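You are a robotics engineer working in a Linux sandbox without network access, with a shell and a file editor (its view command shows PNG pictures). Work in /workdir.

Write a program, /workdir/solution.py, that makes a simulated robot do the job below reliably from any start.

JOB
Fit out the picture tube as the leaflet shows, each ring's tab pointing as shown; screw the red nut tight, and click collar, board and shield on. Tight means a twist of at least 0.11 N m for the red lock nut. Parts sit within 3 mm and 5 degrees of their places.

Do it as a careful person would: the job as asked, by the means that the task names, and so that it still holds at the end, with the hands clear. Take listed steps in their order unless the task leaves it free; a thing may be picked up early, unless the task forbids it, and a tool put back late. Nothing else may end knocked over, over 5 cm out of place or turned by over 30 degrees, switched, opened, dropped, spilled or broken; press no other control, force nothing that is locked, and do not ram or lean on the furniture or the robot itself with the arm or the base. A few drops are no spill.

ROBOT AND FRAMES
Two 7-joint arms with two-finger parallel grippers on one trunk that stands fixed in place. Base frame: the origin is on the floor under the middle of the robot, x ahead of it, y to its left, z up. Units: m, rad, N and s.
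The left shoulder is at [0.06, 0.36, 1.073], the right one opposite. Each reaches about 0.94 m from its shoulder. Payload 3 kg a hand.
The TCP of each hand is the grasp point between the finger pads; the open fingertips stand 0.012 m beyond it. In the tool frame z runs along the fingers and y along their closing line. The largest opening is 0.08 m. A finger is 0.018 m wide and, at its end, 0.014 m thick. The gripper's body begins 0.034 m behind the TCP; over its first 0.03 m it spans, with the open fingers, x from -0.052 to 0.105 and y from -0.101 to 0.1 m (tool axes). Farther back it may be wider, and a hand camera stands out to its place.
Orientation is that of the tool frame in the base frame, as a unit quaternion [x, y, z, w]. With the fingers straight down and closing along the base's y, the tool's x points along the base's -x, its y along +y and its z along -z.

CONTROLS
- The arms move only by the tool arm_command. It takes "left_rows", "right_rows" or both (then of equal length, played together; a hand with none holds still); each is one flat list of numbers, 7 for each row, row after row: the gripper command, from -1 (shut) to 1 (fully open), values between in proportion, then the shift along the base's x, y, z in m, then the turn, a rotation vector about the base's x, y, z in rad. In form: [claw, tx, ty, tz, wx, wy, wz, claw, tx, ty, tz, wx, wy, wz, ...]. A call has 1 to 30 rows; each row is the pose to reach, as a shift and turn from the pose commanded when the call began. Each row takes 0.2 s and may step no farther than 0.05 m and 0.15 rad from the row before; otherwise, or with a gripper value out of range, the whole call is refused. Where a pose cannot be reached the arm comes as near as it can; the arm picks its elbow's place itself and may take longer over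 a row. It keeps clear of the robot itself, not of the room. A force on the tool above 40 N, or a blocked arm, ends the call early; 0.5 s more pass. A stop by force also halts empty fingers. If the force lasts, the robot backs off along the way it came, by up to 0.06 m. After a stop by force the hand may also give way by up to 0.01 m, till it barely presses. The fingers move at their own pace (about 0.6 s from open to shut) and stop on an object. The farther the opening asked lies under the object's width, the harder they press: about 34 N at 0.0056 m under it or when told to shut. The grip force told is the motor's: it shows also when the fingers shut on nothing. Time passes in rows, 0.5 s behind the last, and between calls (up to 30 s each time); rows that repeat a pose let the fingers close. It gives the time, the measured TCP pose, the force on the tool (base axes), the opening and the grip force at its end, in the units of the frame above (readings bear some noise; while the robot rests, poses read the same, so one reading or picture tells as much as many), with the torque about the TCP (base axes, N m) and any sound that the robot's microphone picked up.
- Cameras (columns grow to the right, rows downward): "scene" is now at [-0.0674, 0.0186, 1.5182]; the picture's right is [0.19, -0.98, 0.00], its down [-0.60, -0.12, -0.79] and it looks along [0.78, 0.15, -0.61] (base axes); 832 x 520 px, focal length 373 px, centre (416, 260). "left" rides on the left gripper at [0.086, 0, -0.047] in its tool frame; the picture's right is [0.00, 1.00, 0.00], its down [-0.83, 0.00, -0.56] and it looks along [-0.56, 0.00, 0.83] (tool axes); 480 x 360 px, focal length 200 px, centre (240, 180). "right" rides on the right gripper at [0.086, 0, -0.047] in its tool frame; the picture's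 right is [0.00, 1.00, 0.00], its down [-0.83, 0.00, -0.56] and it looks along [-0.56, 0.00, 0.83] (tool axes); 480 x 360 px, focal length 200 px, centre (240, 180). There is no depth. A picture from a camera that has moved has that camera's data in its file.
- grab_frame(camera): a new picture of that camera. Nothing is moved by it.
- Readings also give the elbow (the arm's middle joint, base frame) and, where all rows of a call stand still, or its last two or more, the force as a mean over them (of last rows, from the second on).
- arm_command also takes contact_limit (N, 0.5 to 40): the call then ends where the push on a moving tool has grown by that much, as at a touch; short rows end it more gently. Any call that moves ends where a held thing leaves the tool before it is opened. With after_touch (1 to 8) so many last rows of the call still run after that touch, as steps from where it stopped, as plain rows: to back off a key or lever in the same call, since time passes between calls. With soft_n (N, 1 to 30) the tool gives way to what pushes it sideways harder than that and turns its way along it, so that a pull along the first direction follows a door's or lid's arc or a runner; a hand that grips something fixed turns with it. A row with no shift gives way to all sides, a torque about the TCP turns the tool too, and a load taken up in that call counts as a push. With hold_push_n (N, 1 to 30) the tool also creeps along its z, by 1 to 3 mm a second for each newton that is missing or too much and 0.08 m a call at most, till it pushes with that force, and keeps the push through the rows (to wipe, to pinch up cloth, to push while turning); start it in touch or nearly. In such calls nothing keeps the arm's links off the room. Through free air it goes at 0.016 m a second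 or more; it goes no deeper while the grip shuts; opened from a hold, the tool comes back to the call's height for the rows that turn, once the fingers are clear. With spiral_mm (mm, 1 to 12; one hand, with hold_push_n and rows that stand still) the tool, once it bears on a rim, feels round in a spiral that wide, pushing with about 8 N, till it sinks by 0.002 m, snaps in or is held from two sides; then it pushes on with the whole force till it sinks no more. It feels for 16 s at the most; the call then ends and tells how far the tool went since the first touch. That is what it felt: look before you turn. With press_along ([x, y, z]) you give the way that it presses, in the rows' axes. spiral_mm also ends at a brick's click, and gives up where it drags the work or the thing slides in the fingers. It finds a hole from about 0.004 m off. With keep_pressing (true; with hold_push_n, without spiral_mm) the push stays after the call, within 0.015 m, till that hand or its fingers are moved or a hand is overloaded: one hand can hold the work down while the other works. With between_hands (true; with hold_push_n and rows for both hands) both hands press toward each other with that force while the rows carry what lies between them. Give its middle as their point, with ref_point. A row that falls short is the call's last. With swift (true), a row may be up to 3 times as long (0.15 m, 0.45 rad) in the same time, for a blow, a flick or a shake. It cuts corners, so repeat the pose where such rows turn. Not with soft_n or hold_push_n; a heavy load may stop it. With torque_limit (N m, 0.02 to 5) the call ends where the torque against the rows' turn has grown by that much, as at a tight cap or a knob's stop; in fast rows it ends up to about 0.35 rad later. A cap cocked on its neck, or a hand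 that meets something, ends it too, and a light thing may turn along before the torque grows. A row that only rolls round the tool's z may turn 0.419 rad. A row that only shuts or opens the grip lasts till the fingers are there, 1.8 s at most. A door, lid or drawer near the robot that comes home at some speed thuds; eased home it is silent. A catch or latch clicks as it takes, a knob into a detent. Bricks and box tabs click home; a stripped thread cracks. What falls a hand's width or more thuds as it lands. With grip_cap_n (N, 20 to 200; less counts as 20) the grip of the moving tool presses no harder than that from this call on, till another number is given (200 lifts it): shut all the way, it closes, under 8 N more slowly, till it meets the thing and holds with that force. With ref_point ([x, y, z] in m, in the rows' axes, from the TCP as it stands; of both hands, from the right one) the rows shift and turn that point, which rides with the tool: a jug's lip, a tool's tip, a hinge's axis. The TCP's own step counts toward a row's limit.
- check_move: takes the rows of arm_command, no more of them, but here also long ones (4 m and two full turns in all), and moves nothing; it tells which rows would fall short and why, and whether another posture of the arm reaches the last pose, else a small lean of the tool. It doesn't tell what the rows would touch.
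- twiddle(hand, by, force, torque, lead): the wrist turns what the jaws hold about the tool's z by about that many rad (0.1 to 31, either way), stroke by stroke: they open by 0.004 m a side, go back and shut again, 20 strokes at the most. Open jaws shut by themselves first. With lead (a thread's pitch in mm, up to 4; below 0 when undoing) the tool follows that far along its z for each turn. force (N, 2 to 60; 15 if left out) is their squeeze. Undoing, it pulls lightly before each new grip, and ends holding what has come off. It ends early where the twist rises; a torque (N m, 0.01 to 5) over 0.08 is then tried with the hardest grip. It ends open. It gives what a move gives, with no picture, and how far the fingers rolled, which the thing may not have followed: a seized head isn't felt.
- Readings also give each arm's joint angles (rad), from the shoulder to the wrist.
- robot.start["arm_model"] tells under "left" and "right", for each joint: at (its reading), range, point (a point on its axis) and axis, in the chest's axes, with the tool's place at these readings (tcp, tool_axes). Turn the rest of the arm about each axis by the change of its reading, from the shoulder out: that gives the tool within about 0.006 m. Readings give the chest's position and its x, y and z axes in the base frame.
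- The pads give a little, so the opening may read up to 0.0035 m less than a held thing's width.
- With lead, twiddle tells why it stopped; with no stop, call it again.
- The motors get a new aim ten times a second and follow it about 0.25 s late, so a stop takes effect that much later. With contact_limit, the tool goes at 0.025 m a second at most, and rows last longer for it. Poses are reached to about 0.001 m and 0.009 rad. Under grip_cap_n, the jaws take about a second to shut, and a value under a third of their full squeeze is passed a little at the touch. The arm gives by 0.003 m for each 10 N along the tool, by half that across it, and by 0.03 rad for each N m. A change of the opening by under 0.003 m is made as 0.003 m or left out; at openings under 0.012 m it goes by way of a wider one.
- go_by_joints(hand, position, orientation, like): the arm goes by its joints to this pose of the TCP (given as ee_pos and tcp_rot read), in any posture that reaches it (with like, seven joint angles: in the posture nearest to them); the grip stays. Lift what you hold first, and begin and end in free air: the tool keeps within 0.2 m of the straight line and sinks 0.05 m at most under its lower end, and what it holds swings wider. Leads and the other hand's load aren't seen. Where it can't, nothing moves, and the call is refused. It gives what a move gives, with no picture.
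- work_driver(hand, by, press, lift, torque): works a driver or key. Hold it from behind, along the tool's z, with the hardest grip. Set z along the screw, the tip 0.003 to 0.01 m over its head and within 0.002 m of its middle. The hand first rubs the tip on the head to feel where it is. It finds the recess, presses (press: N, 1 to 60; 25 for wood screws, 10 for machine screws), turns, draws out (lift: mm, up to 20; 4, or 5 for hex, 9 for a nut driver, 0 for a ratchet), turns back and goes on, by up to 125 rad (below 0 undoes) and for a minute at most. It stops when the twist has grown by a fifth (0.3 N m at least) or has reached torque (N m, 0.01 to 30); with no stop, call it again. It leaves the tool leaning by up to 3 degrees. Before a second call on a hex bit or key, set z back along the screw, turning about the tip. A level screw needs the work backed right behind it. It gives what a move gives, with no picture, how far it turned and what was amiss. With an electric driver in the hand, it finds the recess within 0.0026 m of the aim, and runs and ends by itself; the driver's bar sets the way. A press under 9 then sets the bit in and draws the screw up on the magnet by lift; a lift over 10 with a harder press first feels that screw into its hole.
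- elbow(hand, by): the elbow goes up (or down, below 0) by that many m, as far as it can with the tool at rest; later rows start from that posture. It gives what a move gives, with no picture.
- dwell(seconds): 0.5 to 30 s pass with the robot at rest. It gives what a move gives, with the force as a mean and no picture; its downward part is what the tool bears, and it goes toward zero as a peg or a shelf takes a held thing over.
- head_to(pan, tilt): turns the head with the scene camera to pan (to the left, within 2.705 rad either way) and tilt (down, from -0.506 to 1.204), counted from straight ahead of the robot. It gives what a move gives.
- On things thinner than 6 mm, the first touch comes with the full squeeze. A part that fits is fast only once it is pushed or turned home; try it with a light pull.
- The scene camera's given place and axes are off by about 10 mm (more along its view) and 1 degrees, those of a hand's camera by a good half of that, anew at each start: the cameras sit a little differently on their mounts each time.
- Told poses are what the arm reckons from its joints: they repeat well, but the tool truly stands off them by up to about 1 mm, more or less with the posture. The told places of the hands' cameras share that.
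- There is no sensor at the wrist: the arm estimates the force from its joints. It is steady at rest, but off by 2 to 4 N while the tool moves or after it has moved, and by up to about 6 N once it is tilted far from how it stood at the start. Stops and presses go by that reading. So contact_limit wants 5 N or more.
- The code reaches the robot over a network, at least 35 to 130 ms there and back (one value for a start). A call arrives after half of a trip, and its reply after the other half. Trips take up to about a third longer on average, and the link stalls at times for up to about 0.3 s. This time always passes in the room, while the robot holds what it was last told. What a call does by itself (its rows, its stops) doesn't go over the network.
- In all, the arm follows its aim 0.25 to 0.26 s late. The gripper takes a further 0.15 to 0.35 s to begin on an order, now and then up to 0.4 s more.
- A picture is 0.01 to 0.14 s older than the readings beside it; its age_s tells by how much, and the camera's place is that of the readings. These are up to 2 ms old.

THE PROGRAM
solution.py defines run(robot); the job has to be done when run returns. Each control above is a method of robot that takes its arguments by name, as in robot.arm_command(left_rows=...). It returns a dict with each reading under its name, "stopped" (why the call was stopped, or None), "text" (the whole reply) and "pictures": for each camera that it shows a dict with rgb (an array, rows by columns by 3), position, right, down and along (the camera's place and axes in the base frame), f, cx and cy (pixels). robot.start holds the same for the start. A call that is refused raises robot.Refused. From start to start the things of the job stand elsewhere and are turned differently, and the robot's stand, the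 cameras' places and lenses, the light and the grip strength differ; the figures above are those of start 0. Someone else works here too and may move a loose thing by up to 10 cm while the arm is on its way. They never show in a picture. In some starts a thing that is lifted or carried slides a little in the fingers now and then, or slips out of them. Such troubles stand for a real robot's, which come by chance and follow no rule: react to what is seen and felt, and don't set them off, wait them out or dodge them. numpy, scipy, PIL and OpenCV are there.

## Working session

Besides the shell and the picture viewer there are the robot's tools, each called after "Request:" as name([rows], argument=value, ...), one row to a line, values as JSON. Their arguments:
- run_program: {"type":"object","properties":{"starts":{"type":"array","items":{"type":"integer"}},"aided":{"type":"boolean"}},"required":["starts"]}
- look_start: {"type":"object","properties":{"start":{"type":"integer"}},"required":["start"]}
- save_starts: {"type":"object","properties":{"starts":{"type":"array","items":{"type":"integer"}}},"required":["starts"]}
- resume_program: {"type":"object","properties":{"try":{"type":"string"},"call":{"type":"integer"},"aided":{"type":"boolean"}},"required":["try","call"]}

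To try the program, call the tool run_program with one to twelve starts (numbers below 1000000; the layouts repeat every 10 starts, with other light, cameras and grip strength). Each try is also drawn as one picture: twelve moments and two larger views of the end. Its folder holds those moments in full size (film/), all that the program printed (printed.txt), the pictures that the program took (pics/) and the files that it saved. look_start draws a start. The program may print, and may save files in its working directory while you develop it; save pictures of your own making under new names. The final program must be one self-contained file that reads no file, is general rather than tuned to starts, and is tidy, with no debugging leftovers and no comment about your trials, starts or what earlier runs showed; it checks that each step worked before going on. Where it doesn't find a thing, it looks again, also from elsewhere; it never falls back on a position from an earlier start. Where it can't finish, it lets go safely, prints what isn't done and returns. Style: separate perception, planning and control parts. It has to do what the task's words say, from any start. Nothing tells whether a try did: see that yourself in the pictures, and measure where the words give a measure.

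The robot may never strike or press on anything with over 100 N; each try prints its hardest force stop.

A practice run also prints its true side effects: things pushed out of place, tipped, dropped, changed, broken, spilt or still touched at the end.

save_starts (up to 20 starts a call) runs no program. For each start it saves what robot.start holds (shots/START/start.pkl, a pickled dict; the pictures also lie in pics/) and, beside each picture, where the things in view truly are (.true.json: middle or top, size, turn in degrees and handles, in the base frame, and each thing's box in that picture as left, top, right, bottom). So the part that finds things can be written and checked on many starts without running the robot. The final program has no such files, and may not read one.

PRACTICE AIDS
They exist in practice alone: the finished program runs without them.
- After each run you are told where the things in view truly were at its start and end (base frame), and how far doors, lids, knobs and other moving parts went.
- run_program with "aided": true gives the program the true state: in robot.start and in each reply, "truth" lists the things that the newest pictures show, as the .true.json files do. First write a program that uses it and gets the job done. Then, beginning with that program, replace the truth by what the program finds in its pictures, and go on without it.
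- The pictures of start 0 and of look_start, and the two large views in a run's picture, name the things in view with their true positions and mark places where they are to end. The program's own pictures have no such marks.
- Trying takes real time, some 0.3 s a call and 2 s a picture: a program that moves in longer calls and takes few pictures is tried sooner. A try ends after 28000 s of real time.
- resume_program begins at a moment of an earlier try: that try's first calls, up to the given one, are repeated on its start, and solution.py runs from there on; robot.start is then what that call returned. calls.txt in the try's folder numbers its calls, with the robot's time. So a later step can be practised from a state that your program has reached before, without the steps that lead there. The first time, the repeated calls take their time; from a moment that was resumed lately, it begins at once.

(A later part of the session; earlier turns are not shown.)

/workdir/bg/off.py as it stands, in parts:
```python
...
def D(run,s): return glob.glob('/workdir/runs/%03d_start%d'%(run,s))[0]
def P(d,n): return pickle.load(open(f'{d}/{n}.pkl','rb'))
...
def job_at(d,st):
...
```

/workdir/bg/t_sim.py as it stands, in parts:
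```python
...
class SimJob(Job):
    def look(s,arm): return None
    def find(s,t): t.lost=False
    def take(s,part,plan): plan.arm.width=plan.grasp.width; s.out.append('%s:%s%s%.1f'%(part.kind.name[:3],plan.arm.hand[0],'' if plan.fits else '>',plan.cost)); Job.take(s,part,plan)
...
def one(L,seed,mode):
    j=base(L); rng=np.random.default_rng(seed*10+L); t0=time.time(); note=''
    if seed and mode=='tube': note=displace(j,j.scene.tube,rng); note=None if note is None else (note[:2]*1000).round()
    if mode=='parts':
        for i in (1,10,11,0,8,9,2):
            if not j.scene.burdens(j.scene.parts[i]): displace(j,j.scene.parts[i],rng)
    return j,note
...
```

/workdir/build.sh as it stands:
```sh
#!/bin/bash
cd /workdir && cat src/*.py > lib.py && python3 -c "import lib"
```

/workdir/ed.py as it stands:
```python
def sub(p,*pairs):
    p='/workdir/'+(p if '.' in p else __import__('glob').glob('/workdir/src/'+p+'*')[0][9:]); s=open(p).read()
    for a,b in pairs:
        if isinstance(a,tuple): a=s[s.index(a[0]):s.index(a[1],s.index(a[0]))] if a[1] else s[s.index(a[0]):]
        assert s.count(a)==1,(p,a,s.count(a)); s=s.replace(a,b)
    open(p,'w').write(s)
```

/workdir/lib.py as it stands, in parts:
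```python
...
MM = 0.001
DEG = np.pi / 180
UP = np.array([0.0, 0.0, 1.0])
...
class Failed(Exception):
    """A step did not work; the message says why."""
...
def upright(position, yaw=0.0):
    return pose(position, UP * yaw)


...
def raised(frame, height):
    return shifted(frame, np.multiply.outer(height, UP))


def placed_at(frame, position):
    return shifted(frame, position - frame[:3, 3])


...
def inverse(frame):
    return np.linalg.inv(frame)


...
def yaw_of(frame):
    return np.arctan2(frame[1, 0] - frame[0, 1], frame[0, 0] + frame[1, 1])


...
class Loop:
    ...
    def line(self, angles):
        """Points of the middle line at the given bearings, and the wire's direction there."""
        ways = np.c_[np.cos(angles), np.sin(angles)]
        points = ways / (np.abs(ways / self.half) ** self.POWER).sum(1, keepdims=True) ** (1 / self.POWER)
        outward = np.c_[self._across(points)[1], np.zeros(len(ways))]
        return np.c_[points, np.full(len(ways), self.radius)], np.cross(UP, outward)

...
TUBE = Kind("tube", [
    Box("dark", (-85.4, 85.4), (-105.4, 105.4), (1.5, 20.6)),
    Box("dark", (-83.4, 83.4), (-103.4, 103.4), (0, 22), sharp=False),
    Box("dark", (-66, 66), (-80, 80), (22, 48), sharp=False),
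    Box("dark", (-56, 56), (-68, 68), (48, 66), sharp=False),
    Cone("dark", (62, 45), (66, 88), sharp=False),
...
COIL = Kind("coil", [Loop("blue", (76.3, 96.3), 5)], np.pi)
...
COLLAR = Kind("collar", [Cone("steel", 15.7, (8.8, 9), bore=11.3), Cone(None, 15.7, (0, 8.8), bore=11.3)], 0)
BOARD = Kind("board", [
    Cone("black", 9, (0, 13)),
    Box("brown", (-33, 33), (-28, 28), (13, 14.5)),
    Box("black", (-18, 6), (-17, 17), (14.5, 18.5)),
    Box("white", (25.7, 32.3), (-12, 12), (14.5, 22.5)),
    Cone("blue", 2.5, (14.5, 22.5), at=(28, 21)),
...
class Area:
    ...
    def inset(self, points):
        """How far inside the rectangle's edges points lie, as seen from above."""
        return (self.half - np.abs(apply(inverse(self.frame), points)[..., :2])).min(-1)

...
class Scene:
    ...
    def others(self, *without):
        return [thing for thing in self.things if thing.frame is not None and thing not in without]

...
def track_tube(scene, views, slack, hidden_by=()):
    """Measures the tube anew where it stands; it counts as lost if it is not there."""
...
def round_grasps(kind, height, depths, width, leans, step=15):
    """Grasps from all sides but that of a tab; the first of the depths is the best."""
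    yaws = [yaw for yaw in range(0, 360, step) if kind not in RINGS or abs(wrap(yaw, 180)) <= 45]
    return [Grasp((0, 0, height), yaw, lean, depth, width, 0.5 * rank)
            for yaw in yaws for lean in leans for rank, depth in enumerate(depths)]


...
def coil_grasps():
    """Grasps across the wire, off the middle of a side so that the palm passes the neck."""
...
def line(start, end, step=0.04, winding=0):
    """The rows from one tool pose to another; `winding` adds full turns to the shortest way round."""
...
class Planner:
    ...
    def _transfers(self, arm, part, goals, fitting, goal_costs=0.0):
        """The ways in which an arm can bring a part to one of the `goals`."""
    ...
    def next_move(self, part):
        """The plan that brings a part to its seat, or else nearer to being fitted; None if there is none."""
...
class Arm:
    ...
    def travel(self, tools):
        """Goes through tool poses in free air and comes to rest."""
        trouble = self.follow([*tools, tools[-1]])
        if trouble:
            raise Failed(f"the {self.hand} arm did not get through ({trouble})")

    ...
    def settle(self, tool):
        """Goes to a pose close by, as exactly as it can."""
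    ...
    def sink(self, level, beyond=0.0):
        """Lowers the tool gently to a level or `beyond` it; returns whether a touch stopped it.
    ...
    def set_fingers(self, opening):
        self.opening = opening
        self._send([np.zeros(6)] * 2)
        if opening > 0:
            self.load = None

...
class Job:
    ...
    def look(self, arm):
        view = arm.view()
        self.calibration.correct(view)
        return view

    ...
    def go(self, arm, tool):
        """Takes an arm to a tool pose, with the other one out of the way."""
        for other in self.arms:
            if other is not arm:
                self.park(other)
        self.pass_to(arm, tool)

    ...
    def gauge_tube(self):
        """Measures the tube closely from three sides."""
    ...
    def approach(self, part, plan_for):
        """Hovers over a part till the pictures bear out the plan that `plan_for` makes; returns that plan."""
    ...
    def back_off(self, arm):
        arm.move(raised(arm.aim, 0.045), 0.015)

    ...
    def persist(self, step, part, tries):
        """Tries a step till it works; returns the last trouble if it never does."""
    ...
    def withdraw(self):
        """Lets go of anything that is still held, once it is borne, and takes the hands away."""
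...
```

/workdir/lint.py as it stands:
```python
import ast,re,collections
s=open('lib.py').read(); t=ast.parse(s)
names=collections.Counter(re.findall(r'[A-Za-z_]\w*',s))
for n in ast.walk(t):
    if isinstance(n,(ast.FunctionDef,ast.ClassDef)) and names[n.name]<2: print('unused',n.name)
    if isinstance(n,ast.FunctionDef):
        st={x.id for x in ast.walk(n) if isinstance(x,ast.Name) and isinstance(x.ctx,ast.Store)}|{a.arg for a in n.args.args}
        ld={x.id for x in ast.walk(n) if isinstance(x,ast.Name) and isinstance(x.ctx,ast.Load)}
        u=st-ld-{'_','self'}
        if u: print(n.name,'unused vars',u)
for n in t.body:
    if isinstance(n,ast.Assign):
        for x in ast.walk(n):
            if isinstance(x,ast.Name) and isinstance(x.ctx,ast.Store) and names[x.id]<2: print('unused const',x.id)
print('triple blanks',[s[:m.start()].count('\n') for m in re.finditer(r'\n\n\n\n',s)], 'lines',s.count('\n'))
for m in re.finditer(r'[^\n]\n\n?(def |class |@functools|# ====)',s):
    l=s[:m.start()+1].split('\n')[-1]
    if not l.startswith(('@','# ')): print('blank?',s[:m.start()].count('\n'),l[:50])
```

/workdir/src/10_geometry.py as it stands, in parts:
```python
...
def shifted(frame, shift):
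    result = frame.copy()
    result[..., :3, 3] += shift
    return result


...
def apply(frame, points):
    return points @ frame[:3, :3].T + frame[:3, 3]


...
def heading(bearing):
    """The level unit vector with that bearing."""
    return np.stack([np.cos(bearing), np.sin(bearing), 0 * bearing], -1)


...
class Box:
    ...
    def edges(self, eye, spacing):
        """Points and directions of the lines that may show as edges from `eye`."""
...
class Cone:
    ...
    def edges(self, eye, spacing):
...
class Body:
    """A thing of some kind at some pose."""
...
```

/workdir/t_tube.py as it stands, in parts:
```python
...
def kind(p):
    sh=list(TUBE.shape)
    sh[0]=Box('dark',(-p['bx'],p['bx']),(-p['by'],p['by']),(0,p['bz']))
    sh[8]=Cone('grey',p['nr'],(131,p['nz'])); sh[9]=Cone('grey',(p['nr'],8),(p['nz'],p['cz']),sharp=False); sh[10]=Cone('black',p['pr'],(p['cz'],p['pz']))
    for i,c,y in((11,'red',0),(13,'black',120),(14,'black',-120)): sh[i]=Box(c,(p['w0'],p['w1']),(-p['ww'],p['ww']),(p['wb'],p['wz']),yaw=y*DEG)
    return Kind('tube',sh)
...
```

```bash
cd /workdir && ls runs | tr '\n' ' ' | cut -c1-100; echo; grep -H -E "shield|collar" runs/0{2[6-9],3[0-9]}_*/printed.txt | grep -v "^.*cpu" | sed 's/printed.txt//; s/runs\///' | cut -c1-120 | awk -F: '{k=$1; a[k]=a[k] " | " $2 ":" $3} END{for(k in a) print k, substr(a[k],1,330)}' | sort; cat drop.py; cat mkdrop.sh
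```

```text
002_start4 003_start1 004_start1 005_start1 006_start1 007_start1 008_start1 009_start1 010_start1 0

030_start53/  | 898 take: the fingers met something on the way to the shield | 918 take: the fingers met something on the way to the shield | 932 take: the fingers met something on the way to the shield | 952 take: the fingers met something on the way to the shield
030_start55/  | Stopped: the left arm did not get through (it fell short). Not fitted
031_start1/  | 948 go: the collar was dropped
031_start11/  | GAVE UP collar the tube was not found:
031_start15/  | GAVE UP collar the tube was not found:
031_start16/  | GAVE UP collar the tube was not found:
031_start5/  | 1300 go: the collar was dropped | 1493 go: the shield was dropped | 1502 attempt: the shield is out of reach | 1634 attempt: the shield is out of reach | 1648 attempt: the shield is out of reach | 1750 attempt: the shield is out of reach | GAVE UP shield the shield is out of reach:
031_start7/  | GAVE UP collar the tube was not found:
031_start9/  | 1254 go: the shield was dropped | 1379 find: the shield was not found | GAVE UP shield the shield was not found:
032_start0/  | 1186 go: the collar was dropped | 1246 attempt: the collar does not click | 1313 attempt: the collar does not click | 1369 attempt: the collar does not click | 1424 attempt: the collar does not click | GAVE UP collar the collar does not click:
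032_start15/  | 954 go: the collar was dropped
032_start17/  | 840 go: the collar was dropped
032_start2/  | 962 go: the collar was dropped
032_start3/  | 904 go: the collar was dropped | 948 take: the fingers did not close on the collar | 1002 take: the fingers did not close on the collar | 1044 take: the fingers did not close on the collar | 1095 take: the fingers did not close on the collar | GAVE UP collar the fingers did not close on the collar:
032_start8/  | 824 go: the collar was dropped
032_start9/  | 1032 go: the collar was dropped | 1063 take: the fingers did not close on the collar | 1089 take: the fingers did not close on the collar | 1112 take: the fingers did not close on the collar | 1140 take: the fingers did not close on the collar | GAVE UP collar the fingers did not close on the collar:
033_start67/  | Stopped: the board is out of reach. Not fitted
034_start79/  | 1240 attempt: the shield does not click
035_start88/  | 825 go: the shield slipped out of the fingers
036_start89/  | 664 take: the fingers did not close on the shield
036_start92/  | Stopped: the board is out of reach. Not fitted
037_start2/  | 1291 go: the collar was dropped
037_start6/  | 740 go: the collar was dropped | 806 attempt: the collar does not click | 1310 approach: the collar does not show clearly enough to be taken | 1540 attempt: the collar does not click | 1583 attempt: the collar does not click | GAVE UP collar the collar does not click: | 1660 go: the shield was dropped
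037_start7/  | 1028 go: the collar was dropped | 1080 attempt: the collar does not click | 1121 attempt: the collar does not click | 1161 attempt: the collar does not click | 1204 attempt: the collar does not click | GAVE UP collar the collar does not click:
037_start8/  | 1093 go: the shield was dropped | 1530 attempt: the shield is out of reach | 1740 attempt: the shield is out of reach | 1854 attempt: the shield is out of reach | 1875 attempt: the shield is out of reach | GAVE UP shield the shield is out of reach:


# ---- drop test (practice only) ----
_rng = np.random.default_rng()
class _T: armed = None; done = set(); p = 0.6; kinds = None; last = 11
_travel = Arm.travel
def _tr(self, tools):
    part = self.load
    if _T.armed is not None and part is _T.armed and len(tools) > 4:
        _T.armed = None; _T.done.add(id(part)); k = int(_rng.integers(1, len(tools)))
        rows = []
        for i, t in enumerate(tools[:k + 3]):
            rows += [-1.0 if i < k else float(min((self.gap + 0.008) / 0.04 - 1, 1)), *map(float, step_between(self.aim, t))]
        try: self.link.call('arm_command', **{self.hand + '_rows': rows})
        except Failed as e: _log('NOTE no drop', e); return _travel(self, tools)
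        self.aim, self.opening, self.parked = self.tool, 0, False
        part.frame, part.lost, self.load = self.tool @ self.grip, True, None
        self.set_fingers(0)
        _log('NOTE DROPPED', part.kind.name, 'row %d/%d' % (k, len(tools)), np.round(tools[k][:3, 3] * 1000), 'rel tube', np.round(apply(inverse(_D.job.scene.tube.frame), tools[k][:3, 3]) * 1000))
        raise Failed('the %s was dropped' % part.kind.name)
    return _travel(self, tools)
Arm.travel = _tr
_lu = Job.line_up
def _l(self, arm, turn):
    part = arm.load
    if id(part) not in _T.done:
        _T.done.add(id(part))
        if _rng.random() < _T.p and (not _T.kinds or part.kind.name in _T.kinds): _T.armed = part
    return _lu(self, arm, turn)
Job.line_up = _l
def _jr(self):
    self.survey(); self.gauge_tube(); sc = self.scene
    board = sc.parts[10]
    for i, part in enumerate(sc.parts[:_T.last + 1]):
        self.link.fast = False
        trouble = self.persist(self.attempt, part, 5)
        if trouble:
            print('GAVE UP', part.kind.name, trouble); _log('NOTE GAVE UP', part.kind.name, trouble)
            if part.kind in (YOKE, BOARD): return
            sc.loose.remove(part)
            if 2 <= i <= 7:
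                for q in sc.parts[i + 1:9]: q.seat = raised(q.seat, -4.2 * MM)
            continue
        sc.mount(part)
        if part.kind in (COIL, YOKE) and _T.last > 9: self.persist(self.lay_ready, board, 2)
Job.run = _jr
#!/bin/bash
cd /workdir && ./build.sh && cat lib.py dbg.py drop.py > solution.py && echo "$1" >> solution.py && python3 -c "import solution"
```

```bash
cd /workdir && cp -r src src_bak_ctx10 && cat > /tmp/e1.py <<'E'
from ed import sub
sub('52',
("""    if kind is COIL:
        return coil_grasps()
""","""    if kind is COIL:
        return coil_grasps()
    if kind is TUBE:
        return round_grasps(kind, 203, (0,), 22.2, (0,))
"""))
sub('54',
("""    def centring(self, coil):
""","""    def making_room(self, part):
        \"\"\"The Transfer of the tube to a place close by that best lets a hand get at a part, or None.\"\"\"
        scene, tube = self.scene, self.scene.tube
        frame, found = tube.frame, []
        if not any(other.kind is BOARD for other in scene.loose):  # the board covers the neck
            return None
        for length, bearing in itertools.product((0.03, 0.06), range(0, 360, 30)):
            track = shifted(np.tile(frame, (4, 1, 1)), np.outer(np.linspace(0, length, 4), heading(bearing * DEG)))
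            room = [scene.room_for(tube, stop) for stop in track]
            if min(room) > min(room[0], 4 * MM) - MM:
                tube.frame = track[-1]
                sequel = self.next_move(part)
                tube.frame = frame
                if sequel:
                    found += [transfer for arm in self.arms
                              for transfer in self._transfers(arm, tube, track[-1:], False, sequel.cost + 30 * length)]
        return min(found, key=lambda transfer: transfer.cost, default=None)

    def centring(self, coil):
"""))
sub('40',
("""    def distance(self, points, without=None, reach=0.1):
""","""    def room_for(self, thing, frame):
        \"\"\"How far a thing at the pose `frame` would stay from all else and from the table's edges.\"\"\"
        skin, body = apply(frame, thing.kind.skin), Body(thing.kind, frame)
        bodies = self.others(thing) + self.fixtures
        return min(self.table.inset(skin).min(), self.clutter.distance(skin).min(),
                   *(body.distance(apply(other.frame, other.kind.skin)).min() for other in bodies))

    def distance(self, points, without=None, reach=0.1):
"""))
E
python3 - < /tmp/e1.py; ./build.sh; sed -n 60,292p src/10_geometry.py
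```

```text
    return vectors / np.maximum(norm(vectors), 1e-12)[..., None]


def heading(bearing):
    """The level unit vector with that bearing."""
    return np.stack([np.cos(bearing), np.sin(bearing), 0 * bearing], -1)


def wrap(angle, period=2 * np.pi):
    return (angle + period / 2) % period - period / 2


def yaw_of(frame):
    return np.arctan2(frame[1, 0] - frame[0, 1], frame[0, 0] + frame[1, 1])


def tilt_of(frame):
    return np.arccos(np.clip(frame[2, 2], -1, 1))


def tool_pose(position, yaw=0.0, lean=(0.0, 0.0)):
    """A hand that points down with its camera toward -x, leant about x and y, then turned by `yaw`."""
    return upright(position, yaw) @ pose(turn=(*lean, 0)) @ pose(turn=(0, np.pi, 0))


def yaw_and_lean(tool):
    """The arguments with which tool_pose gives the orientation of `tool`."""
    hand = tool @ pose(turn=(0, np.pi, 0))
    yaw = yaw_of(hand)
    return yaw, Rotation.from_matrix((upright((0, 0, 0), -yaw) @ hand)[:3, :3]).as_rotvec()[:2]


def spread(low, high, spacing):
    """The middles of equal pieces, about `spacing` long, of the range from low to high."""
    count = max(1, int(round((high - low) / spacing)))
    return low + (np.arange(count) + 0.5) * (high - low) / count


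class Box:
    """A block with the given x, y and z ranges in mm, turned by `yaw` about the z axis."""

    def __init__(self, colour, x, y, z, yaw=0.0, sharp=True):
        self.colour, self.sharp = colour, sharp
        self.low, self.high = np.array([x, y, z], float).T * MM
        self.axes = upright((0, 0, 0), yaw)[:3, :3]

    def distance(self, points):
        points = points @ self.axes
        beyond = np.maximum(self.low - points, points - self.high)
        return norm(np.maximum(beyond, 0)) + np.minimum(beyond.max(-1), 0)

    def hit(self, origins, rays):
        """How far each ray goes till it meets the solid (infinite where it misses)."""
        origins, rays = origins @ self.axes, rays @ self.axes + 1e-12
        first, second = (self.low - origins) / rays, (self.high - origins) / rays
        enter, leave = np.minimum(first, second).max(-1), np.maximum(first, second).min(-1)
        return np.where((enter < leave) & (enter > 0), enter, np.inf)

    def edges(self, eye, spacing):
        """Points and directions of the lines that may show as edges from `eye`."""
        points, directions = [], []
        for axis in range(3):
            others = [a for a in range(3) if a != axis]
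            along = spread(self.low[axis], self.high[axis], spacing)
            for corner in itertools.product(*[(self.low[a], self.high[a]) for a in others]):
                line = np.empty((len(along), 3))
                line[:, axis], line[:, others] = along, corner
                points.append(line)
                directions.append(np.tile(np.eye(3)[axis], (len(along), 1)))
        return np.concatenate(points) @ self.axes.T, np.concatenate(directions) @ self.axes.T


class Cone:
    """An upright cylinder or cut cone, maybe with a bore; sizes in mm."""

    def __init__(self, colour, radius, z, bore=0.0, at=(0, 0), sharp=True):
        self.colour, self.sharp = colour, sharp
        self.radii, self.heights = np.broadcast_to(radius, 2) * MM, np.array(z) * MM
        self.bore, self.middle = bore * MM, np.array([*at, 0]) * MM
        self.slope = np.diff(self.radii)[0] / np.diff(self.heights)[0]

    def _radius(self, z):
        return self.radii[0] + self.slope * (z - self.heights[0])

    def distance(self, points):
        points = points - self.middle
        radial, z = norm(points[..., :2]), points[..., 2]
        foot = np.clip(z + (radial - self._radius(z)) * self.slope / (1 + self.slope ** 2), *self.heights)
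        side = np.hypot(radial - self._radius(foot), z - foot)
        ends = [np.hypot(np.maximum(radial - r, 0), z - height) for r, height in zip(self.radii, self.heights)]
        inside = (radial < self._radius(z)) & (self.heights[0] < z) & (z < self.heights[1])
        return np.minimum(side, np.minimum(*ends)) * np.where(inside, -1, 1)

    @staticmethod
    def _within(origins, rays, radius, growth):
        """The stretch of each ray that lies within a radius that grows along it."""
        a = (rays[..., :2] ** 2).sum(-1) - growth ** 2 + 1e-12
        b = (origins[..., :2] * rays[..., :2]).sum(-1) - radius * growth
        c = (origins[..., :2] ** 2).sum(-1) - radius ** 2
        root = np.sqrt(np.maximum(b * b - a * c, 0)) / np.abs(a)
        near, far = -b / a - root, -b / a + root
        return (np.where(a > 0, near, np.where(growth > 0, far, -np.inf)),
                np.where(a > 0, far, np.where(growth > 0, np.inf, near)))

    def hit(self, origins, rays):
        origins, rise = origins - self.middle, rays[..., 2] + 1e-12
        first, second = ((height - origins[..., 2]) / rise for height in self.heights)
        enter, leave = self._within(origins, rays, self._radius(origins[..., 2]), self.slope * rise)
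        enter, leave = np.maximum(enter, np.minimum(first, second)), np.minimum(leave, np.maximum(first, second))
        if self.bore:
            hole, wall = self._within(origins, rays, self.bore, 0.0)
            enter = np.where((hole < enter) & (enter < wall), wall, enter)
        return np.where((enter < leave) & (enter > 0), enter, np.inf)

    def edges(self, eye, spacing):
        points, directions = [], []
        circles = list(zip(self.radii, self.heights)) + [(self.bore, z) for z in self.heights if self.bore]
        for radius, z in circles:
            angles = spread(0, 2 * np.pi, spacing / radius)
            outward = heading(angles)
            points.append(outward * radius + UP * z)
            directions.append(np.cross(UP, outward))
        eye = eye - self.middle
        cosine = self._radius(eye[2]) / max(norm(eye[:2]), 1e-9)
        if abs(cosine) < 1:
            z = spread(*self.heights, spacing)
            for angle in np.arctan2(eye[1], eye[0]) + np.arccos(cosine) * np.array([-1, 1]):
                outward = heading(angle)
                points.append(np.outer(self._radius(z), outward) + np.outer(z, UP))
                directions.append(np.tile(unit(UP + self.slope * outward), (len(z), 1)))
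        return np.concatenate(points) + self.middle, np.concatenate(directions)


class Loop:
    """A level loop of round wire in the shape of a rounded rectangle; sizes in mm."""

    POWER = 5

    def __init__(self, colour, half_sizes, radius):
        self.colour, self.sharp = colour, True
        self.half, self.radius = np.array(half_sizes) * MM, radius * MM

    def _across(self, points):
        """The level offset of points from the wire's middle line, and the way outward."""
        scaled = points[..., :2] / self.half + 1e-9
        size = (np.abs(scaled) ** self.POWER).sum(-1, keepdims=True) ** (1 / self.POWER)
        slope = np.sign(scaled) * np.abs(scaled / size) ** (self.POWER - 1) / self.half
        return (size[..., 0] - 1) / norm(slope), unit(slope)

    def line(self, angles):
        """Points of the middle line at the given bearings, and the wire's direction there."""
        ways = np.c_[np.cos(angles), np.sin(angles)]
        points = ways / (np.abs(ways / self.half) ** self.POWER).sum(1, keepdims=True) ** (1 / self.POWER)
        outward = np.c_[self._across(points)[1], np.zeros(len(ways))]
        return np.c_[points, np.full(len(ways), self.radius)], np.cross(UP, outward)

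    def distance(self, points):
        return np.hypot(self._across(points)[0], points[..., 2] - self.radius) - self.radius

    def hit(self, origins, rays):
        reach = (self.radius - origins[..., 2]) / (rays[..., 2] + 1e-12)
        offset, outward = self._across(origins + reach[..., None] * rays)
        steepness = np.abs(rays[..., 2]) / np.hypot(rays[..., 2], (rays[..., :2] * outward).sum(-1))
        return np.where((np.abs(offset) * steepness < self.radius) & (reach > 0), reach, np.inf)

    def edges(self, eye, spacing):
        points, directions = self.line(spread(0, 2 * np.pi, spacing / self.half.mean()))
        side = unit(np.cross(directions, points - eye)) * self.radius
        return np.r_[points + side, points - side], np.r_[directions, directions]


class Moved:
    """A solid put at another pose."""

    def __init__(self, solid, frame):
        self.colour, self.sharp = solid.colour, solid.sharp
        self.solid, self.frame, self.back = solid, frame, inverse(frame)

    def distance(self, points):
        return self.solid.distance(apply(self.back, points))

    def hit(self, origins, rays):
        return self.solid.hit(apply(self.back, origins), rays @ self.frame[:3, :3])

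    def edges(self, eye, spacing):
        points, directions = self.solid.edges(apply(self.back, eye), spacing)
        return apply(self.frame, points), directions @ self.back[:3, :3]


class Kind:
    """One sort of thing.  Its frame lies at the middle of its underside, with x to its front."""

    def __init__(self, name, shape, period=2 * np.pi, mistakes=()):
        self.name, self.shape = name, shape
        self.period = period  # the turn after which it looks the same; 0 for a round thing
        self.mistakes = mistakes  # turns after which it looks nearly the same
        self.skin = np.concatenate([solid.edges(UP, 6 * MM)[0] for solid in shape])
        self.radius = norm(self.skin[:, :2]).max()
        self.bottom, self.height = self.skin[:, 2].min(), self.skin[:, 2].max()


class Body:
    """A thing of some kind at some pose."""

    def __init__(self, kind, frame):
        self.kind, self.frame = kind, frame

    def distance(self, points, reach=np.inf):
        """The distance of points from the body; beyond `reach`, a lower bound of it."""
        local = apply(inverse(self.frame), points)
        distances = np.max([norm(local[:, :2]) - self.kind.radius, local[:, 2] - self.kind.height,
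                            self.kind.bottom - local[:, 2]], 0)
        near = distances < reach
        if near.any():
            distances[near] = np.min([solid.distance(local[near]) for solid in self.kind.shape], 0)
        return distances


def cast(bodies, eye, rays):
    """How far each ray from `eye` goes, the number of the solid it meets (-1: none), and the solids."""
    reach, index, solids = np.full(len(rays), 1e6), np.full(len(rays), -1), []
    for body in bodies:
        kind, origin, local = body.kind, apply(inverse(body.frame), eye), rays @ body.frame[:3, :3]
        middle, half = (kind.height + kind.bottom) / 2, (kind.height - kind.bottom) / 2
        near = np.flatnonzero(norm(np.cross(local, origin - middle * UP)) < 1.05 * np.hypot(kind.radius, half))
        for number, solid in enumerate(kind.shape if len(near) else ()):
            hits = solid.hit(origin, local[near])
            first = hits < reach[near]
            reach[near[first]], index[near[first]] = hits[first], len(solids) + number
        solids += kind.shape
    return reach, index, solids
```

```bash
cd /workdir && export OMP_NUM_THREADS=1 && cat > /tmp/e1.py <<'E'
from ed import sub
sub('52',("    if kind is TUBE:\n","    if kind.name == TUBE.name:\n"))
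sub('54',
("""            room = [scene.room_for(tube, stop) for stop in track]
            if min(room) > min(room[0], 4 * MM) - MM:
""","""            room = np.array([scene.room_for(tube, stop) for stop in track])
            if (room > np.minimum(room[0] - MM, 4 * MM)).all():
"""))
sub('40',
(("    def room_for(","    def distance("),'''    def room_for(self, thing, frame):
        """How far a thing at the pose `frame` would stay from the table's edges, the clutter and each other thing."""
        skin, body = apply(frame, thing.kind.skin), Body(thing.kind, frame)
        apart = [body.distance(apply(other.frame, other.kind.skin)) for other in self.others(thing) + self.fixtures]
        return [distances.min() for distances in (self.table.inset(skin), self.clutter.distance(skin), *apart)]

'''))
sub('60',
("""    def twist(self, angle, torque):
""","""    def haul(self, shift):
        \"\"\"Takes the weight of the heavy thing in the fingers, which barely lifts it, and shifts it.\"\"\"
        start, lifted = self.aim, raised(self.aim, 8.5 * MM)
        self.travel([*line(start, lifted, 4 * MM), lifted, *line(lifted, shifted(lifted, shift), 4 * MM),
                     *line(shifted(lifted, shift), shifted(start, shift), 4 * MM)])

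    def twist(self, angle, torque):
"""))
sub('70',
("""    def carry_off(self, part, plan):
""","""    def straddle_neck(self, arm, tool, opening):
        \"\"\"Lowers the open fingers on either side of the neck, to about the pose `tool`.\"\"\"
        arm.opening = opening
        self.go(arm, raised(tool, 0.045))
        track_tube(self.scene, [self.look(arm)], 1 * MM)
        tool = placed_at(tool, np.r_[self.scene.tube.frame[:2, 3], tool[2, 3]])
        arm.settle(raised(tool, 0.035))
        if arm.sink(tool[2, 3]):
            raise Failed("the fingers did not get round the neck")

    def make_room(self, part):
        \"\"\"Slides the tube aside if that lets a hand get at a part; returns whether it did.\"\"\"
        tube, plan = self.scene.tube, self.planner.making_room(part)
        if plan:
            self.straddle_neck(plan.arm, plan.start(tube.frame), plan.opening)
            plan.arm.set_fingers(0)
            try:
                plan.arm.haul(plan.goal[:3, 3] - tube.frame[:3, 3])
            finally:
                tube.frame, part.views = plan.goal, []
                plan.arm.set_fingers(plan.opening)
            self.back_off(plan.arm)
            self.gauge_tube()
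        return plan is not None

    def carry_off(self, part, plan):
"""),
("""            if plan is None:
                break
            if plan.fits:
                return plan
            self.carry_off(part, plan)
""","""            if plan and plan.fits:
                return plan
            if plan:
                self.carry_off(part, plan)
            elif not (part.searches and self.make_room(part)):
                break
"""),
("""        arm.opening = 52 * MM
        self.go(arm, raised(tool, 0.045))
        track_tube(self.scene, [self.look(arm)], 1 * MM)
        tool = placed_at(tool, np.r_[self.scene.tube.frame[:2, 3], tool[2, 3]])
        arm.settle(raised(tool, 0.035))
        if arm.sink(tool[2, 3]):
            raise Failed("the fingers did not get round the nut")
""","""        self.straddle_neck(arm, tool, 52 * MM)
"""))
E
python3 - < /tmp/e1.py; ./build.sh; python3 lint.py
cat > /tmp/b1.py <<'E'
from off import *
import time
for run,s,i in ((37,2,6),(37,7,None),(37,8,11),(31,5,11)):
    d=D(run,s)
    import subprocess
    print('==',run,s); print(subprocess.run(f"grep -nE 'GAVE UP|out of reach' {d}/log.txt | cut -c1-120 | head -12",shell=True,capture_output=True,text=True).stdout)
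E
PYTHONPATH=. python3 /tmp/b1.py
```

```text
edges unused vars {'eye'}
triple blanks [] lines 2736Traceback (most recent call last):
  File "/tmp/b1.py", line 1, in <module>
    from off import *
  File "/workdir/off.py", line 2, in <module>
    import glob, pickle, numpy as np, lib
  File "/workdir/lib.py", line 11, in <module>
    import cv2
ModuleNotFoundError: No module named 'cv2'
```

```bash
cd /workdir && export OMP_NUM_THREADS=1 && python3 - < /tmp/b1.py
```

```text
== 37 2
100: 446 c248 NOTE GAVE UP purple ring the purple ring was not found
199: 766 c427  FAILED the yellow ring is out of reach
206: 803 c449  FAILED the yellow ring is out of reach
213: 820 c455  FAILED the yellow ring is out of reach
220: 833 c460  FAILED the yellow ring is out of reach
223: 839 c461 NOTE GAVE UP yellow ring the yellow ring is out of reach
364:1270 c632 NOTE GAVE UP nut the nut is not in its place
392:1334 c674  FAILED the board is out of reach
399:1342 c679  FAILED the board is out of reach
406:1379 c701  FAILED the board is out of reach
413:1392 c706  FAILED the board is out of reach
420:1402 c711  FAILED the board is out of reach

== 37 7
143: 501 c271 NOTE GAVE UP spacer the fingers did not close on the spacer
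419:1207 c629 NOTE GAVE UP collar the collar does not click

== 37 8
164: 634 c346 NOTE GAVE UP green ring the green ring was not found
363:1530 c846  FAILED the shield is out of reach
390:1740 c954  FAILED the shield is out of reach
405:1854 c1015  FAILED the shield is out of reach
412:1875 c1021  FAILED the shield is out of reach
415:1883 c1022 NOTE GAVE UP shield the shield is out of reach

== 31 5
101: 373 c198  FAILED the spacer is out of reach
107: 388 c205  FAILED the spacer is out of reach
114: 411 c217  FAILED the spacer is out of reach
121: 442 c233  FAILED the spacer is out of reach
123: 446 c234 NOTE GAVE UP spacer the spacer is out of reach
171: 588 c313  FAILED the spacer is out of reach
178: 616 c327  FAILED the spacer is out of reach
184: 633 c335  FAILED the spacer is out of reach
191: 655 c347  FAILED the spacer is out of reach
193: 659 c348 NOTE GAVE UP spacer the spacer is out of reach
333:1270 c586 NOTE GAVE UP nut the nut is not in its place
406:1502 c715  FAILED the shield is out of reach
```

```bash
cd /workdir && export OMP_NUM_THREADS=1 && sed -n '192,206p;386,399p' runs/037_start2/log.txt | cut -c1-200; echo; sed -n '118,143p' runs/037_start7/log.txt | cut -c1-200; echo; sed -n '356,364p;406,412p' runs/037_start8/log.txt | cut -c1-220; echo;  sed -n '97,107p;168,178p' runs/031_start5/log.txt | cut -c1-200
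```

```text
 701 c398   track_tube v121 [728.8, 153.8, 860.4] y-176 t0 ERR [-0.1 -1.2  0.4] yaw -0 tilt 0 | 0.60/0.69
 713 c403   find_things v123 tube [729, 154, 860]; yellow ring [799, 35, 874]; spacer [781, -53, 880]; nut [747, -249, 879]; collar [681, -238, 877]; board [971, 196, 861]; shield [595, 113, 860]; rin
 713 c403  APPROACH yellow ring
 732 c411   confirm v125 yellow ring [798.7, 35.3, 873.8] y-139 t0 ERR [-14.    2.5  13.9] yaw 180 tilt 180 LOST | 0.15/0.11 0.11/0.07 0.03/0.09
 732 c411   FIND yellow ring
 748 c419    find_things v127 tube [729, 154, 860]; yellow ring [805, 31, 871]; spacer [781, -53, 880]; nut [747, -249, 879]; collar [681, -238, 877]; board [971, 196, 861]; shield [595, 113, 860]; ri
 766 c427   confirm v129 yellow ring [813.4, 32.6, 861.7] y-139 t0 ERR [ 0.8 -0.3  1.8] yaw -180 tilt 180 | 0.63/0.62 0.64/0.72 0.63/0.71 0.63/0.62 0.66/0.54 0.63/0.64
 766 c427  FAILED the yellow ring is out of reach
 766 c427 RECOVER
 772 c428    r arm_com {'contact_limit': 15} [814.0, 34.2, 970.9] F [-0.3, -1.1, 0.3] gap 0.0143 J3 0.033 []
 772 c428 ATTEMPT yellow ring
 772 c428  FIND yellow ring
 803 c449   find_things v137 tube [729, 154, 860]; yellow ring [812, 33, 863]; spacer [781, -53, 880]; nut [747, -249, 879]; collar [681, -238, 877]; board [971, 196, 861]; shield [595, 113, 860]; rin
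 803 c449  APPROACH yellow ring
 803 c449  FAILED the yellow ring is out of reach
1321 c666   track_tube v195 [728.6, 154.1, 860.4] y-176 t0 ERR [-0.4 -0.8  0.4] yaw -0 tilt 0 | 0.56/0.70
1324 c669  PUT_ON
1328 c670     l arm_com {'contact_limit': 6} [729.6, 152.3, 1057.5] F [-0.2, 1.3, 1.7] gap 0.0305 J3 -0.093 ['stopped in row 16 (left hand): TOUCH']
1331 c671     l arm_com {'hold_push_n': 29} [730.2, 152.5, 1052.2] F [-2.6, 4.6, 28.4] gap 0.0305 J3 -0.091 ['heard: snap']
1334 c674 ATTEMPT board
1334 c674  APPROACH board
1334 c674  FAILED the board is out of reach
1334 c674 RECOVER
1337 c675    l arm_com {'contact_limit': 15} [729.1, 152.3, 1135.7] F [-1.3, 0.4, 0.1] gap 0.0426 J3 -0.082 []
1337 c675 ATTEMPT board
1337 c675  FIND board
1342 c679   find_things v197 tube [729, 154, 860]; board [971, 196, 861]; shield [595, 113, 860]; ring board [711, -142, 860]; yoke rest [909, 334, 860]; board rest [909, 454, 861] | 0.45/0.81 0.44/0.
1342 c679  APPROACH board
1342 c679  FAILED the board is out of reach

 397 c216   FAILED the fingers did not close on the spacer
 397 c216 RECOVER
 400 c217    r arm_com {'contact_limit': 15} [535.4, -395.5, 917.3] F [2.2, 0.6, -1.1] gap 0.0532 J3 -0.248 []
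 400 c217 ATTEMPT spacer
 400 c217  FIND spacer
 429 c239   find_things v67 tube [615, -298, 860]; spacer [533, -398, 861]; green ring [441, -480, 875]; spacer [490, -526, 876]; yellow ring [395, -529, 877]; spacer [536, -478, 875]; nut [399, -624,
 429 c239  APPROACH spacer
 447 c246   confirm v69 spacer [532.4, -398.6, 859.6] y-50 t0 ERR [-1.6 -0.6 -0.3] yaw 0 tilt 0 | 0.69/0.81 0.63/0.82 0.61/0.81 0.57/0.81
 458 c250   confirm v71 spacer [532.4, -398.7, 859.5] y-43 t0 ERR [-1.6 -0.7 -0.4] yaw 0 tilt 0 | 0.62/0.82 0.70/0.85 0.65/0.83 0.63/0.83
 458 c250  TAKE spacer right yaw 90 lean -10 cost 3.6 goal [0.79, -0.24, 0.861]
 465 c253     r arm_com {'contact_limit': 6} [542.7, -410.2, 872.9] F [0.8, 0.2, 2.4] gap 0.0172 J3 -0.318 ['stopped in row 11 (right hand): TOUCH']
 469 c256   FAILED the fingers did not close on the spacer
 469 c256 RECOVER
 471 c257    r arm_com {'contact_limit': 15} [542.5, -410.0, 914.3] F [2.7, -0.9, -2.3] gap 0.0168 J3 -0.349 []
 471 c257 ATTEMPT spacer
 471 c257  FIND spacer
 478 c261   find_things v73 tube [615, -298, 860]; spacer [528, -402, 861]; green ring [438, -486, 876]; spacer [487, -534, 875]; yellow ring [395, -529, 877]; spacer [534, -485, 875]; nut [399, -624,
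 478 c261  APPROACH spacer
 490 c265   confirm v75 spacer [526.8, -402.3, 859.5] y-47 t0 ERR [-1.2 -0.3 -0.4] yaw 0 tilt 0 | 0.73/0.82 0.71/0.82 0.71/0.84 0.70/0.84
 490 c265  TAKE spacer right yaw 465 lean 0 cost 2.5 goal [0.689, -0.085, 0.861]
 496 c268     r arm_com {'contact_limit': 6} [513.5, -394.4, 874.2] F [0.7, -1.0, 0.8] gap 0.0168 J3 -0.414 []
 497 c269     r arm_com {} [513.4, -394.1, 875.4] F [1.7, 0.9, -1.4] gap 0.0 J3 -0.415 ['stopped in row 2 (right hand): the force on the tool passed its limit at 40 N (the readings are from after the 
 499 c270   FAILED the fingers did not close on the spacer
 499 c270 RECOVER
 501 c271    r arm_com {'contact_limit': 15} [513.5, -394.6, 915.4] F [1.2, -1.3, 0.4] gap 0.0169 J3 -0.424 []
 501 c271 NOTE GAVE UP spacer the fingers did not close on the spacer

1433 c792  APPROACH shield
1433 c792   FIND shield
1467 c813    find_things v220 tube [671, 146, 860]; shield LOST; ring board [699, -133, 859]; yoke rest [909, 334, 859]; board rest [909, 454, 860] | 0.23/0.23 0.29/0.29 0.32/0.39 0.43/0.35 0.29/0.27 0.45/0.34 0.26/0.19 
1501 c834    find_things v228 tube [671, 146, 860]; shield [794, 62, 856]; ring board [699, -133, 859]; yoke rest [909, 334, 859]; board rest [909, 454, 860] | 0.33/0.55 0.42/0.59 0.43/0.60 0.49/0.67 0.31/0.30 0.40/0.47 
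1523 c842   confirm v230 shield [796.6, 59.3, 855.3] y99 t22 ERR [-1.6 -4.2 -5.4] yaw 5 tilt 180 | 0.59/0.35 0.76/0.74 0.56/0.43 0.63/0.71
1523 c842  DRAG shield right shift [ -6.2 -19.    0. ] turn 0
1529 c845     r arm_com {'contact_limit': 6} [805.6, 68.4, 883.7] F [-3.9, -0.6, 5.7] gap 0.0 J3 -0.283 []
1530 c846  FAILED the shield is out of reach
1530 c846 RECOVER
1854 c1015 RECOVER
1865 c1016    l arm_com {'contact_limit': 15} [661.1, 502.6, 1204.5] F [0.7, -2.0, 1.6] gap 0.0 J3 -0.012 []
1865 c1016 ATTEMPT shield
1865 c1016  FIND shield
1875 c1021   find_things v280 tube [671, 146, 860]; shield [787, 64, 860]; ring board [699, -133, 859]; yoke rest [909, 334, 859]; board rest [909, 454, 860] | 0.70/0.96 0.75/0.98 0.57/0.45 0.61/0.47 0.44/0.31 0.43/0.43 
1875 c1021  APPROACH shield
1875 c1021  FAILED the shield is out of reach

 345 c184   confirm v53 spacer [689.5, 23.9, 870.0] y-3 t0 ERR [-6.5  0.9 10.1] yaw 0 tilt 180 LOST | 0.59/0.76 0.60/0.61
 345 c184   FIND spacer
 359 c191    find_things v55 tube [695, 132, 860]; spacer [697, 23, 861]; green ring [702, -105, 876]; spacer [772, -170, 876]; yellow ring [704, -172, 877]; spacer [767, -37, 877]; nut [773, -236, 87
 373 c198   confirm v57 spacer [696.6, 22.3, 859.8] y7 t0 ERR [ 0.6 -0.7 -0.1] yaw 0 tilt 180 | 0.65/0.76 0.63/0.78 0.67/0.79 0.66/0.71
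 373 c198  FAILED the spacer is out of reach
 373 c198 RECOVER
 376 c199 ATTEMPT spacer
 376 c199  FIND spacer
 388 c205   find_things v59 tube [695, 132, 860]; spacer [697, 23, 861]; green ring [702, -105, 876]; spacer [772, -170, 876]; yellow ring [704, -172, 877]; spacer [767, -37, 877]; nut [773, -236, 877
 388 c205  APPROACH spacer
 388 c205  FAILED the spacer is out of reach
 575 c307  FIND spacer
 588 c313   find_things v87 tube [695, 132, 860]; spacer [696, 22, 860]; yellow ring [704, -172, 877]; spacer [747, -74, 868]; nut [773, -236, 877]; collar [706, -239, 876]; board [853, 463, 860]; shi
 588 c313  APPROACH spacer
 588 c313  FAILED the spacer is out of reach
 588 c313 RECOVER
 592 c314 ATTEMPT spacer
 592 c314  FIND spacer
 603 c320   find_things v89 tube [695, 132, 860]; spacer [697, 23, 861]; yellow ring [704, -172, 877]; spacer [747, -74, 868]; nut [773, -236, 877]; collar [706, -239, 876]; board [853, 463, 860]; shi
 603 c320  APPROACH spacer
 616 c327   confirm v91 spacer [696.6, 22.0, 859.8] y4 t0 ERR [ 0.6 -1.  -0.1] yaw 0 tilt 180 | 0.61/0.73 0.66/0.74 0.69/0.79 0.66/0.79
 616 c327  FAILED the spacer is out of reach
```

```bash
cd /workdir && export OMP_NUM_THREADS=1 && cat > /tmp/b2.py <<'E'
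from off import *
import time
def show(p): return 'NONE' if p is None else 'drag %.1f'%p.cost if isinstance(p,Drag) else '%s %s lean %d cost %.1f'%('fit' if p.fits else 'shift',type(p.grasp).__name__,p.grasp.lean/DEG,p.cost)
for run,s,name,i in ((37,2,'track_tube',6),(37,7,'confirm075',3),(31,5,'find_things059',3),(37,8,'find_things280',11)):
    d=D(run,s)
    if name=='track_tube': name='find_things137'
    st=P(d,name)[0]
    if s==8: st=P(d,'find_things270')[0]
    j=job_at(d,st); sc=j.scene; part=sc.parts[i]; part.lost=False
    for p in sc.parts[:i]:
        if p in sc.loose: sc.loose.remove(p)
    if s==8: part.frame=upright((0.795,0.062,0.86),99*DEG); sc.loose.append(sc.parts[10]); sc.parts[10].frame=None
    t0=time.time(); print(run,s,part.frame[:3,3]*1000,apply(inverse(sc.tube.frame),part.frame[:3,3])*1000,show(j.planner.next_move(part)),'%.0fs'%(time.time()-t0))
    t0=time.time(); p=j.planner.making_room(part)
    print('  ',p and ((p.goal-sc.tube.frame)[:2,3]*1000,p.arm.hand,p.cost),'%.0fs'%(time.time()-t0))
    if p: sc.tube.frame=p.goal; print('  ',show(j.planner.next_move(part)))
E
python3 - < /tmp/b2.py
```

```text
37 2 [813.43  32.59 861.74] [-76.01 126.8    1.4 ] NONE 3s
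   (array([-15.  ,  25.98]), 'left', np.float64(3.605209874581682)) 7s
   shift WallGrasp lean -10 cost 2.7
37 7 [ 527.66 -401.94  860.61] [-25.51 132.98   1.13] fit Grasp lean -10 cost 2.3 0s
   (array([15.  , 25.98]), 'right', np.float64(1.996307352433277)) 5s
   fit Grasp lean 0 cost 1.1
31 5 [696.57  22.3  859.82] [108.63  13.22  -0.13] shift Grasp lean -10 cost 3.6 7s
   (array([15.  , 25.98]), 'left', np.float64(1.5632495963512436)) 51s
   shift Grasp lean 0 cost 0.7
37 8 [795.  62. 860.] [131.64 -70.4   -0.24] drag 2.1 3s
   (array([-15.  ,  25.98]), 'left', np.float64(-1.2435180359152431)) 14s
   drag -2.1
```

```bash
cd /workdir && export OMP_NUM_THREADS=1 && cat > /tmp/e1.py <<'E'
from ed import sub
sub('54',
(("    def making_room(","    def centring("),'''    def making_room(self, part):
        """The Transfer of the tube to a place close by that most helps a hand get at a part; None if none helps."""
        scene, tube = self.scene, self.scene.tube
        if not any(other.kind is BOARD for other in scene.loose):  # the board covers the neck
            return None
        frame, present, found = tube.frame, self.next_move(part), []
        for length, bearing in itertools.product((0.03, 0.06), range(0, 360, 30)):
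            track = shifted(np.tile(frame, (4, 1, 1)), np.outer(np.linspace(0, length, 4), heading(bearing * DEG)))
            room = np.array([scene.room_for(tube, stop) for stop in track])
            if (room > np.minimum(room[0] - MM, 4 * MM)).all():
                tube.frame = track[-1]
                sequel = self.next_move(part)
                tube.frame = frame
                if sequel and (present is None or sequel.cost < present.cost - 0.7):
                    found += [transfer for arm in self.arms
                              for transfer in self._transfers(arm, tube, track[-1:], False, sequel.cost + 30 * length)]
        return min(found, key=lambda transfer: transfer.cost, default=None)

'''))
sub('70',
("""        for _ in range(6):
            plan = self.approach(part, self.planner.next_move)
""","""        if len(part.misses) == 2:
            self.make_room(part)
        for _ in range(6):
            plan = self.approach(part, self.planner.next_move)
"""),
("""        board = next(part for part in self.scene.parts if part.kind is BOARD)
""","""        board, shield = self.scene.parts[-2:]
"""),
("""                self.persist(self.lay_ready, board, 2)
""","""                self.persist(self.lay_ready, board, 2)
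            if part.kind is COLLAR:  # the tube can be moved only till the board is on
                self.persist(self.lay_ready, shield, 2)
"""))
E
python3 - < /tmp/e1.py; ./build.sh; python3 lint.py
sed -i 's/def find(s,t): t.lost=False/def find(s,t): t.lost=False; t.searches+=1\n    def make_room(s,p):\n        f=s.scene.tube.frame\n        for a in s.arms: a.width=0.022\n        r=Job.make_room(s,p); s.out.append("ROOM%s"%((s.scene.tube.frame-f)[:2,3]*1000).round()); return r/' t_sim.py
cat > bg/t_room.py <<'E'
import sys
from t_sim import *
for L,seed in eval(sys.argv[1]):
    j,note=one(L,seed,'tube'); t0=time.time()
    try: j.run(); j.withdraw(); r='ok'
    except Failed as e: r='FAIL %s'%e
    o=[x for x in j.out if not (x[:3] in('spa','pur','gre','yel','nut','col') and '>' not in x and float(x[5:])<4)] 
    print('L%d s%d'%(L,seed),note,r,'%.0fs'%(time.time()-t0),' '.join(o)[:260],flush=True)
E
cp bg/t_room.py t_room.py; grep FAIL sim_tube.txt | cut -c1-50; (timeout 550 python3 t_room.py "[(3,2),(3,4),(4,5),(0,8)]" > /tmp/r1.txt 2>&1 &) ; timeout 550 python3 t_room.py "[(3,6),(3,7),(7,6)]" > /tmp/r2.txt 2>&1; sleep 20; cat /tmp/r1.txt /tmp/r2.txt
```

```text
edges unused vars {'eye'}
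triple blanks [] lines 2740
L3 s2 [33. 34.] FAIL the yoke is out of reach 4s c
L3 s4 [65.  2.] FAIL the yoke is out of reach 21s 
L4 s5 [50. 63.] FAIL the board is out of reach 33s
L3 s6 [60. 37.] FAIL the yoke is out of reach 4s c
L7 s6 [45.  5.] FAIL the board is out of reach 16s
L3 s7 [46. 32.] FAIL the yoke is out of reach 5s c
L0 s8 [40. 75.] FAIL the board is out of reach 21s
L3 s2 [33. 34.] ok 35s coi:l0.8 boa:drag RECOVER ROOM[-15. -26.] yok:l>5.1 yok:l1.1 boa:l1.9 shi:r7.1
L3 s4 [65.  2.] FAIL the yoke is out of reach 89s coi:l0.8 boa:drag boa:l>1.2 RECOVER ROOM[0. 0.] RECOVER ROOM[0. 0.] RECOVER ROOM[0. 0.] RECOVER ROOM[0. 0.] RECOVER ROOM[0. 0.] RECOVER ROOM[0. 0.] RECOVER ROOM[0. 0.] RECOVER
L3 s6 [60. 37.] ok 33s coi:l0.8 boa:drag RECOVER ROOM[-52. -30.] yok:l>5.0 yok:l1.1 boa:l1.8 shi:r6.8
L3 s7 [46. 32.] ok 45s coi:l0.8 boa:drag RECOVER ROOM[-15. -26.] yok:l>5.3 yok:l1.1 shi:r>3.6 boa:l1.5 shi:l2.6
L7 s6 [45.  5.] ok 42s coi:r0.8 RECOVER ROOM[-15.  26.] boa:r>4.2 yok:r1.4 boa:r0.1 shi:r6.1
```

```bash
cd /workdir && sleep 120; cat /tmp/r1.txt; pgrep -fa t_room; cat > /tmp/b3.py <<'E'
from t_sim import *
j,note=one(3,4,'tube'); j.make_room=lambda p:False
try: j.run()
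except Failed as e: print(e)
sc=j.scene; part=sc.parts[1]; f0=sc.tube.frame; print((part.frame[:3,3]*1000).round(),(f0[:3,3]*1000).round(),yaw_of(f0)/DEG)
names=['edge','clutter']+[o.kind.name for o in sc.others(sc.tube)+sc.fixtures]
for o in sc.others(): print(o.kind.name,(o.frame[:3,3]*1000).round())
for r in (0.03,0.06,0.09):
    row=[]
    for b in range(0,360,30):
        f=shifted(f0,r*heading(b*DEG)); room=np.array(sc.room_for(sc.tube,f))
        if room.min()<3*MM: row.append('%6s'%names[room.argmin()][:6]); continue
        sc.tube.frame=f; p=j.planner.next_move(part); sc.tube.frame=f0; row.append('  --  ' if p is None else '%s%5.1f'%(type(p).__name__[0],p.cost))
    print(r,row,flush=True)
E
OMP_NUM_THREADS=1 python3 - < /tmp/b3.py
```

```text
L3 s2 [33. 34.] ok 35s coi:l0.8 boa:drag RECOVER ROOM[-15. -26.] yok:l>5.1 yok:l1.1 boa:l1.9 shi:r7.1
L3 s4 [65.  2.] FAIL the yoke is out of reach 89s coi:l0.8 boa:drag boa:l>1.2 RECOVER ROOM[0. 0.] RECOVER ROOM[0. 0.] RECOVER ROOM[0. 0.] RECOVER ROOM[0. 0.] RECOVER ROOM[0. 0.] RECOVER ROOM[0. 0.] RECOVER ROOM[0. 0.] RECOVER
L4 s5 [50. 63.] ok 47s yok:l>1.0 coi:l0.7 boa:drag boa:drag ROOM[-52. -30.] boa:drag yok:l1.1 boa:l2.3 shi:l1.1
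L0 s8 [40. 75.] ok 56s yok:l>0.9 coi:l0.8 RECOVER ROOM[-52. -30.] boa:drag boa:l>4.4 yok:l1.0 nut:r>1.0 shi:r>1.8 boa:l0.1 shi:l1.0
the yoke is out of reach
[941. 115. 868.] [770.  46. 861.] -175.43799029516487
tube [770.  46. 861.]
yoke [941. 115. 868.]
purple ring [ 731. -120.  877.]
spacer [ 799. -187.  879.]
green ring [ 732. -187.  876.]
spacer [ 799. -254.  879.]
yellow ring [ 731. -254.  879.]
spacer [ 800. -120.  878.]
nut [ 798. -320.  878.]
collar [ 732. -320.  874.]
board [768. 362. 864.]
shield [ 739. -390.  860.]
ring board [ 745. -220.  860.]
yoke rest [992. 191. 860.]
board rest [958. 355. 862.]
0.03 ['leafle', 'leafle', 'leafle', '  --  ', '  --  ', 'T  7.1', 'T  5.2', 'T  4.6', 'ring b', 'ring b', 'ring b', 'leafle']
0.06 ['leafle', 'leafle', 'leafle', '  --  ', '  --  ', 'T  8.0', 'T  5.2', 'ring b', 'ring b', 'ring b', 'ring b', 'leafle']
0.09 ['  yoke', 'leafle', 'leafle', '  --  ', '  --  ', '  edge', '  edge', 'ring b', 'ring b', 'ring b', 'ring b', 'leafle']
```

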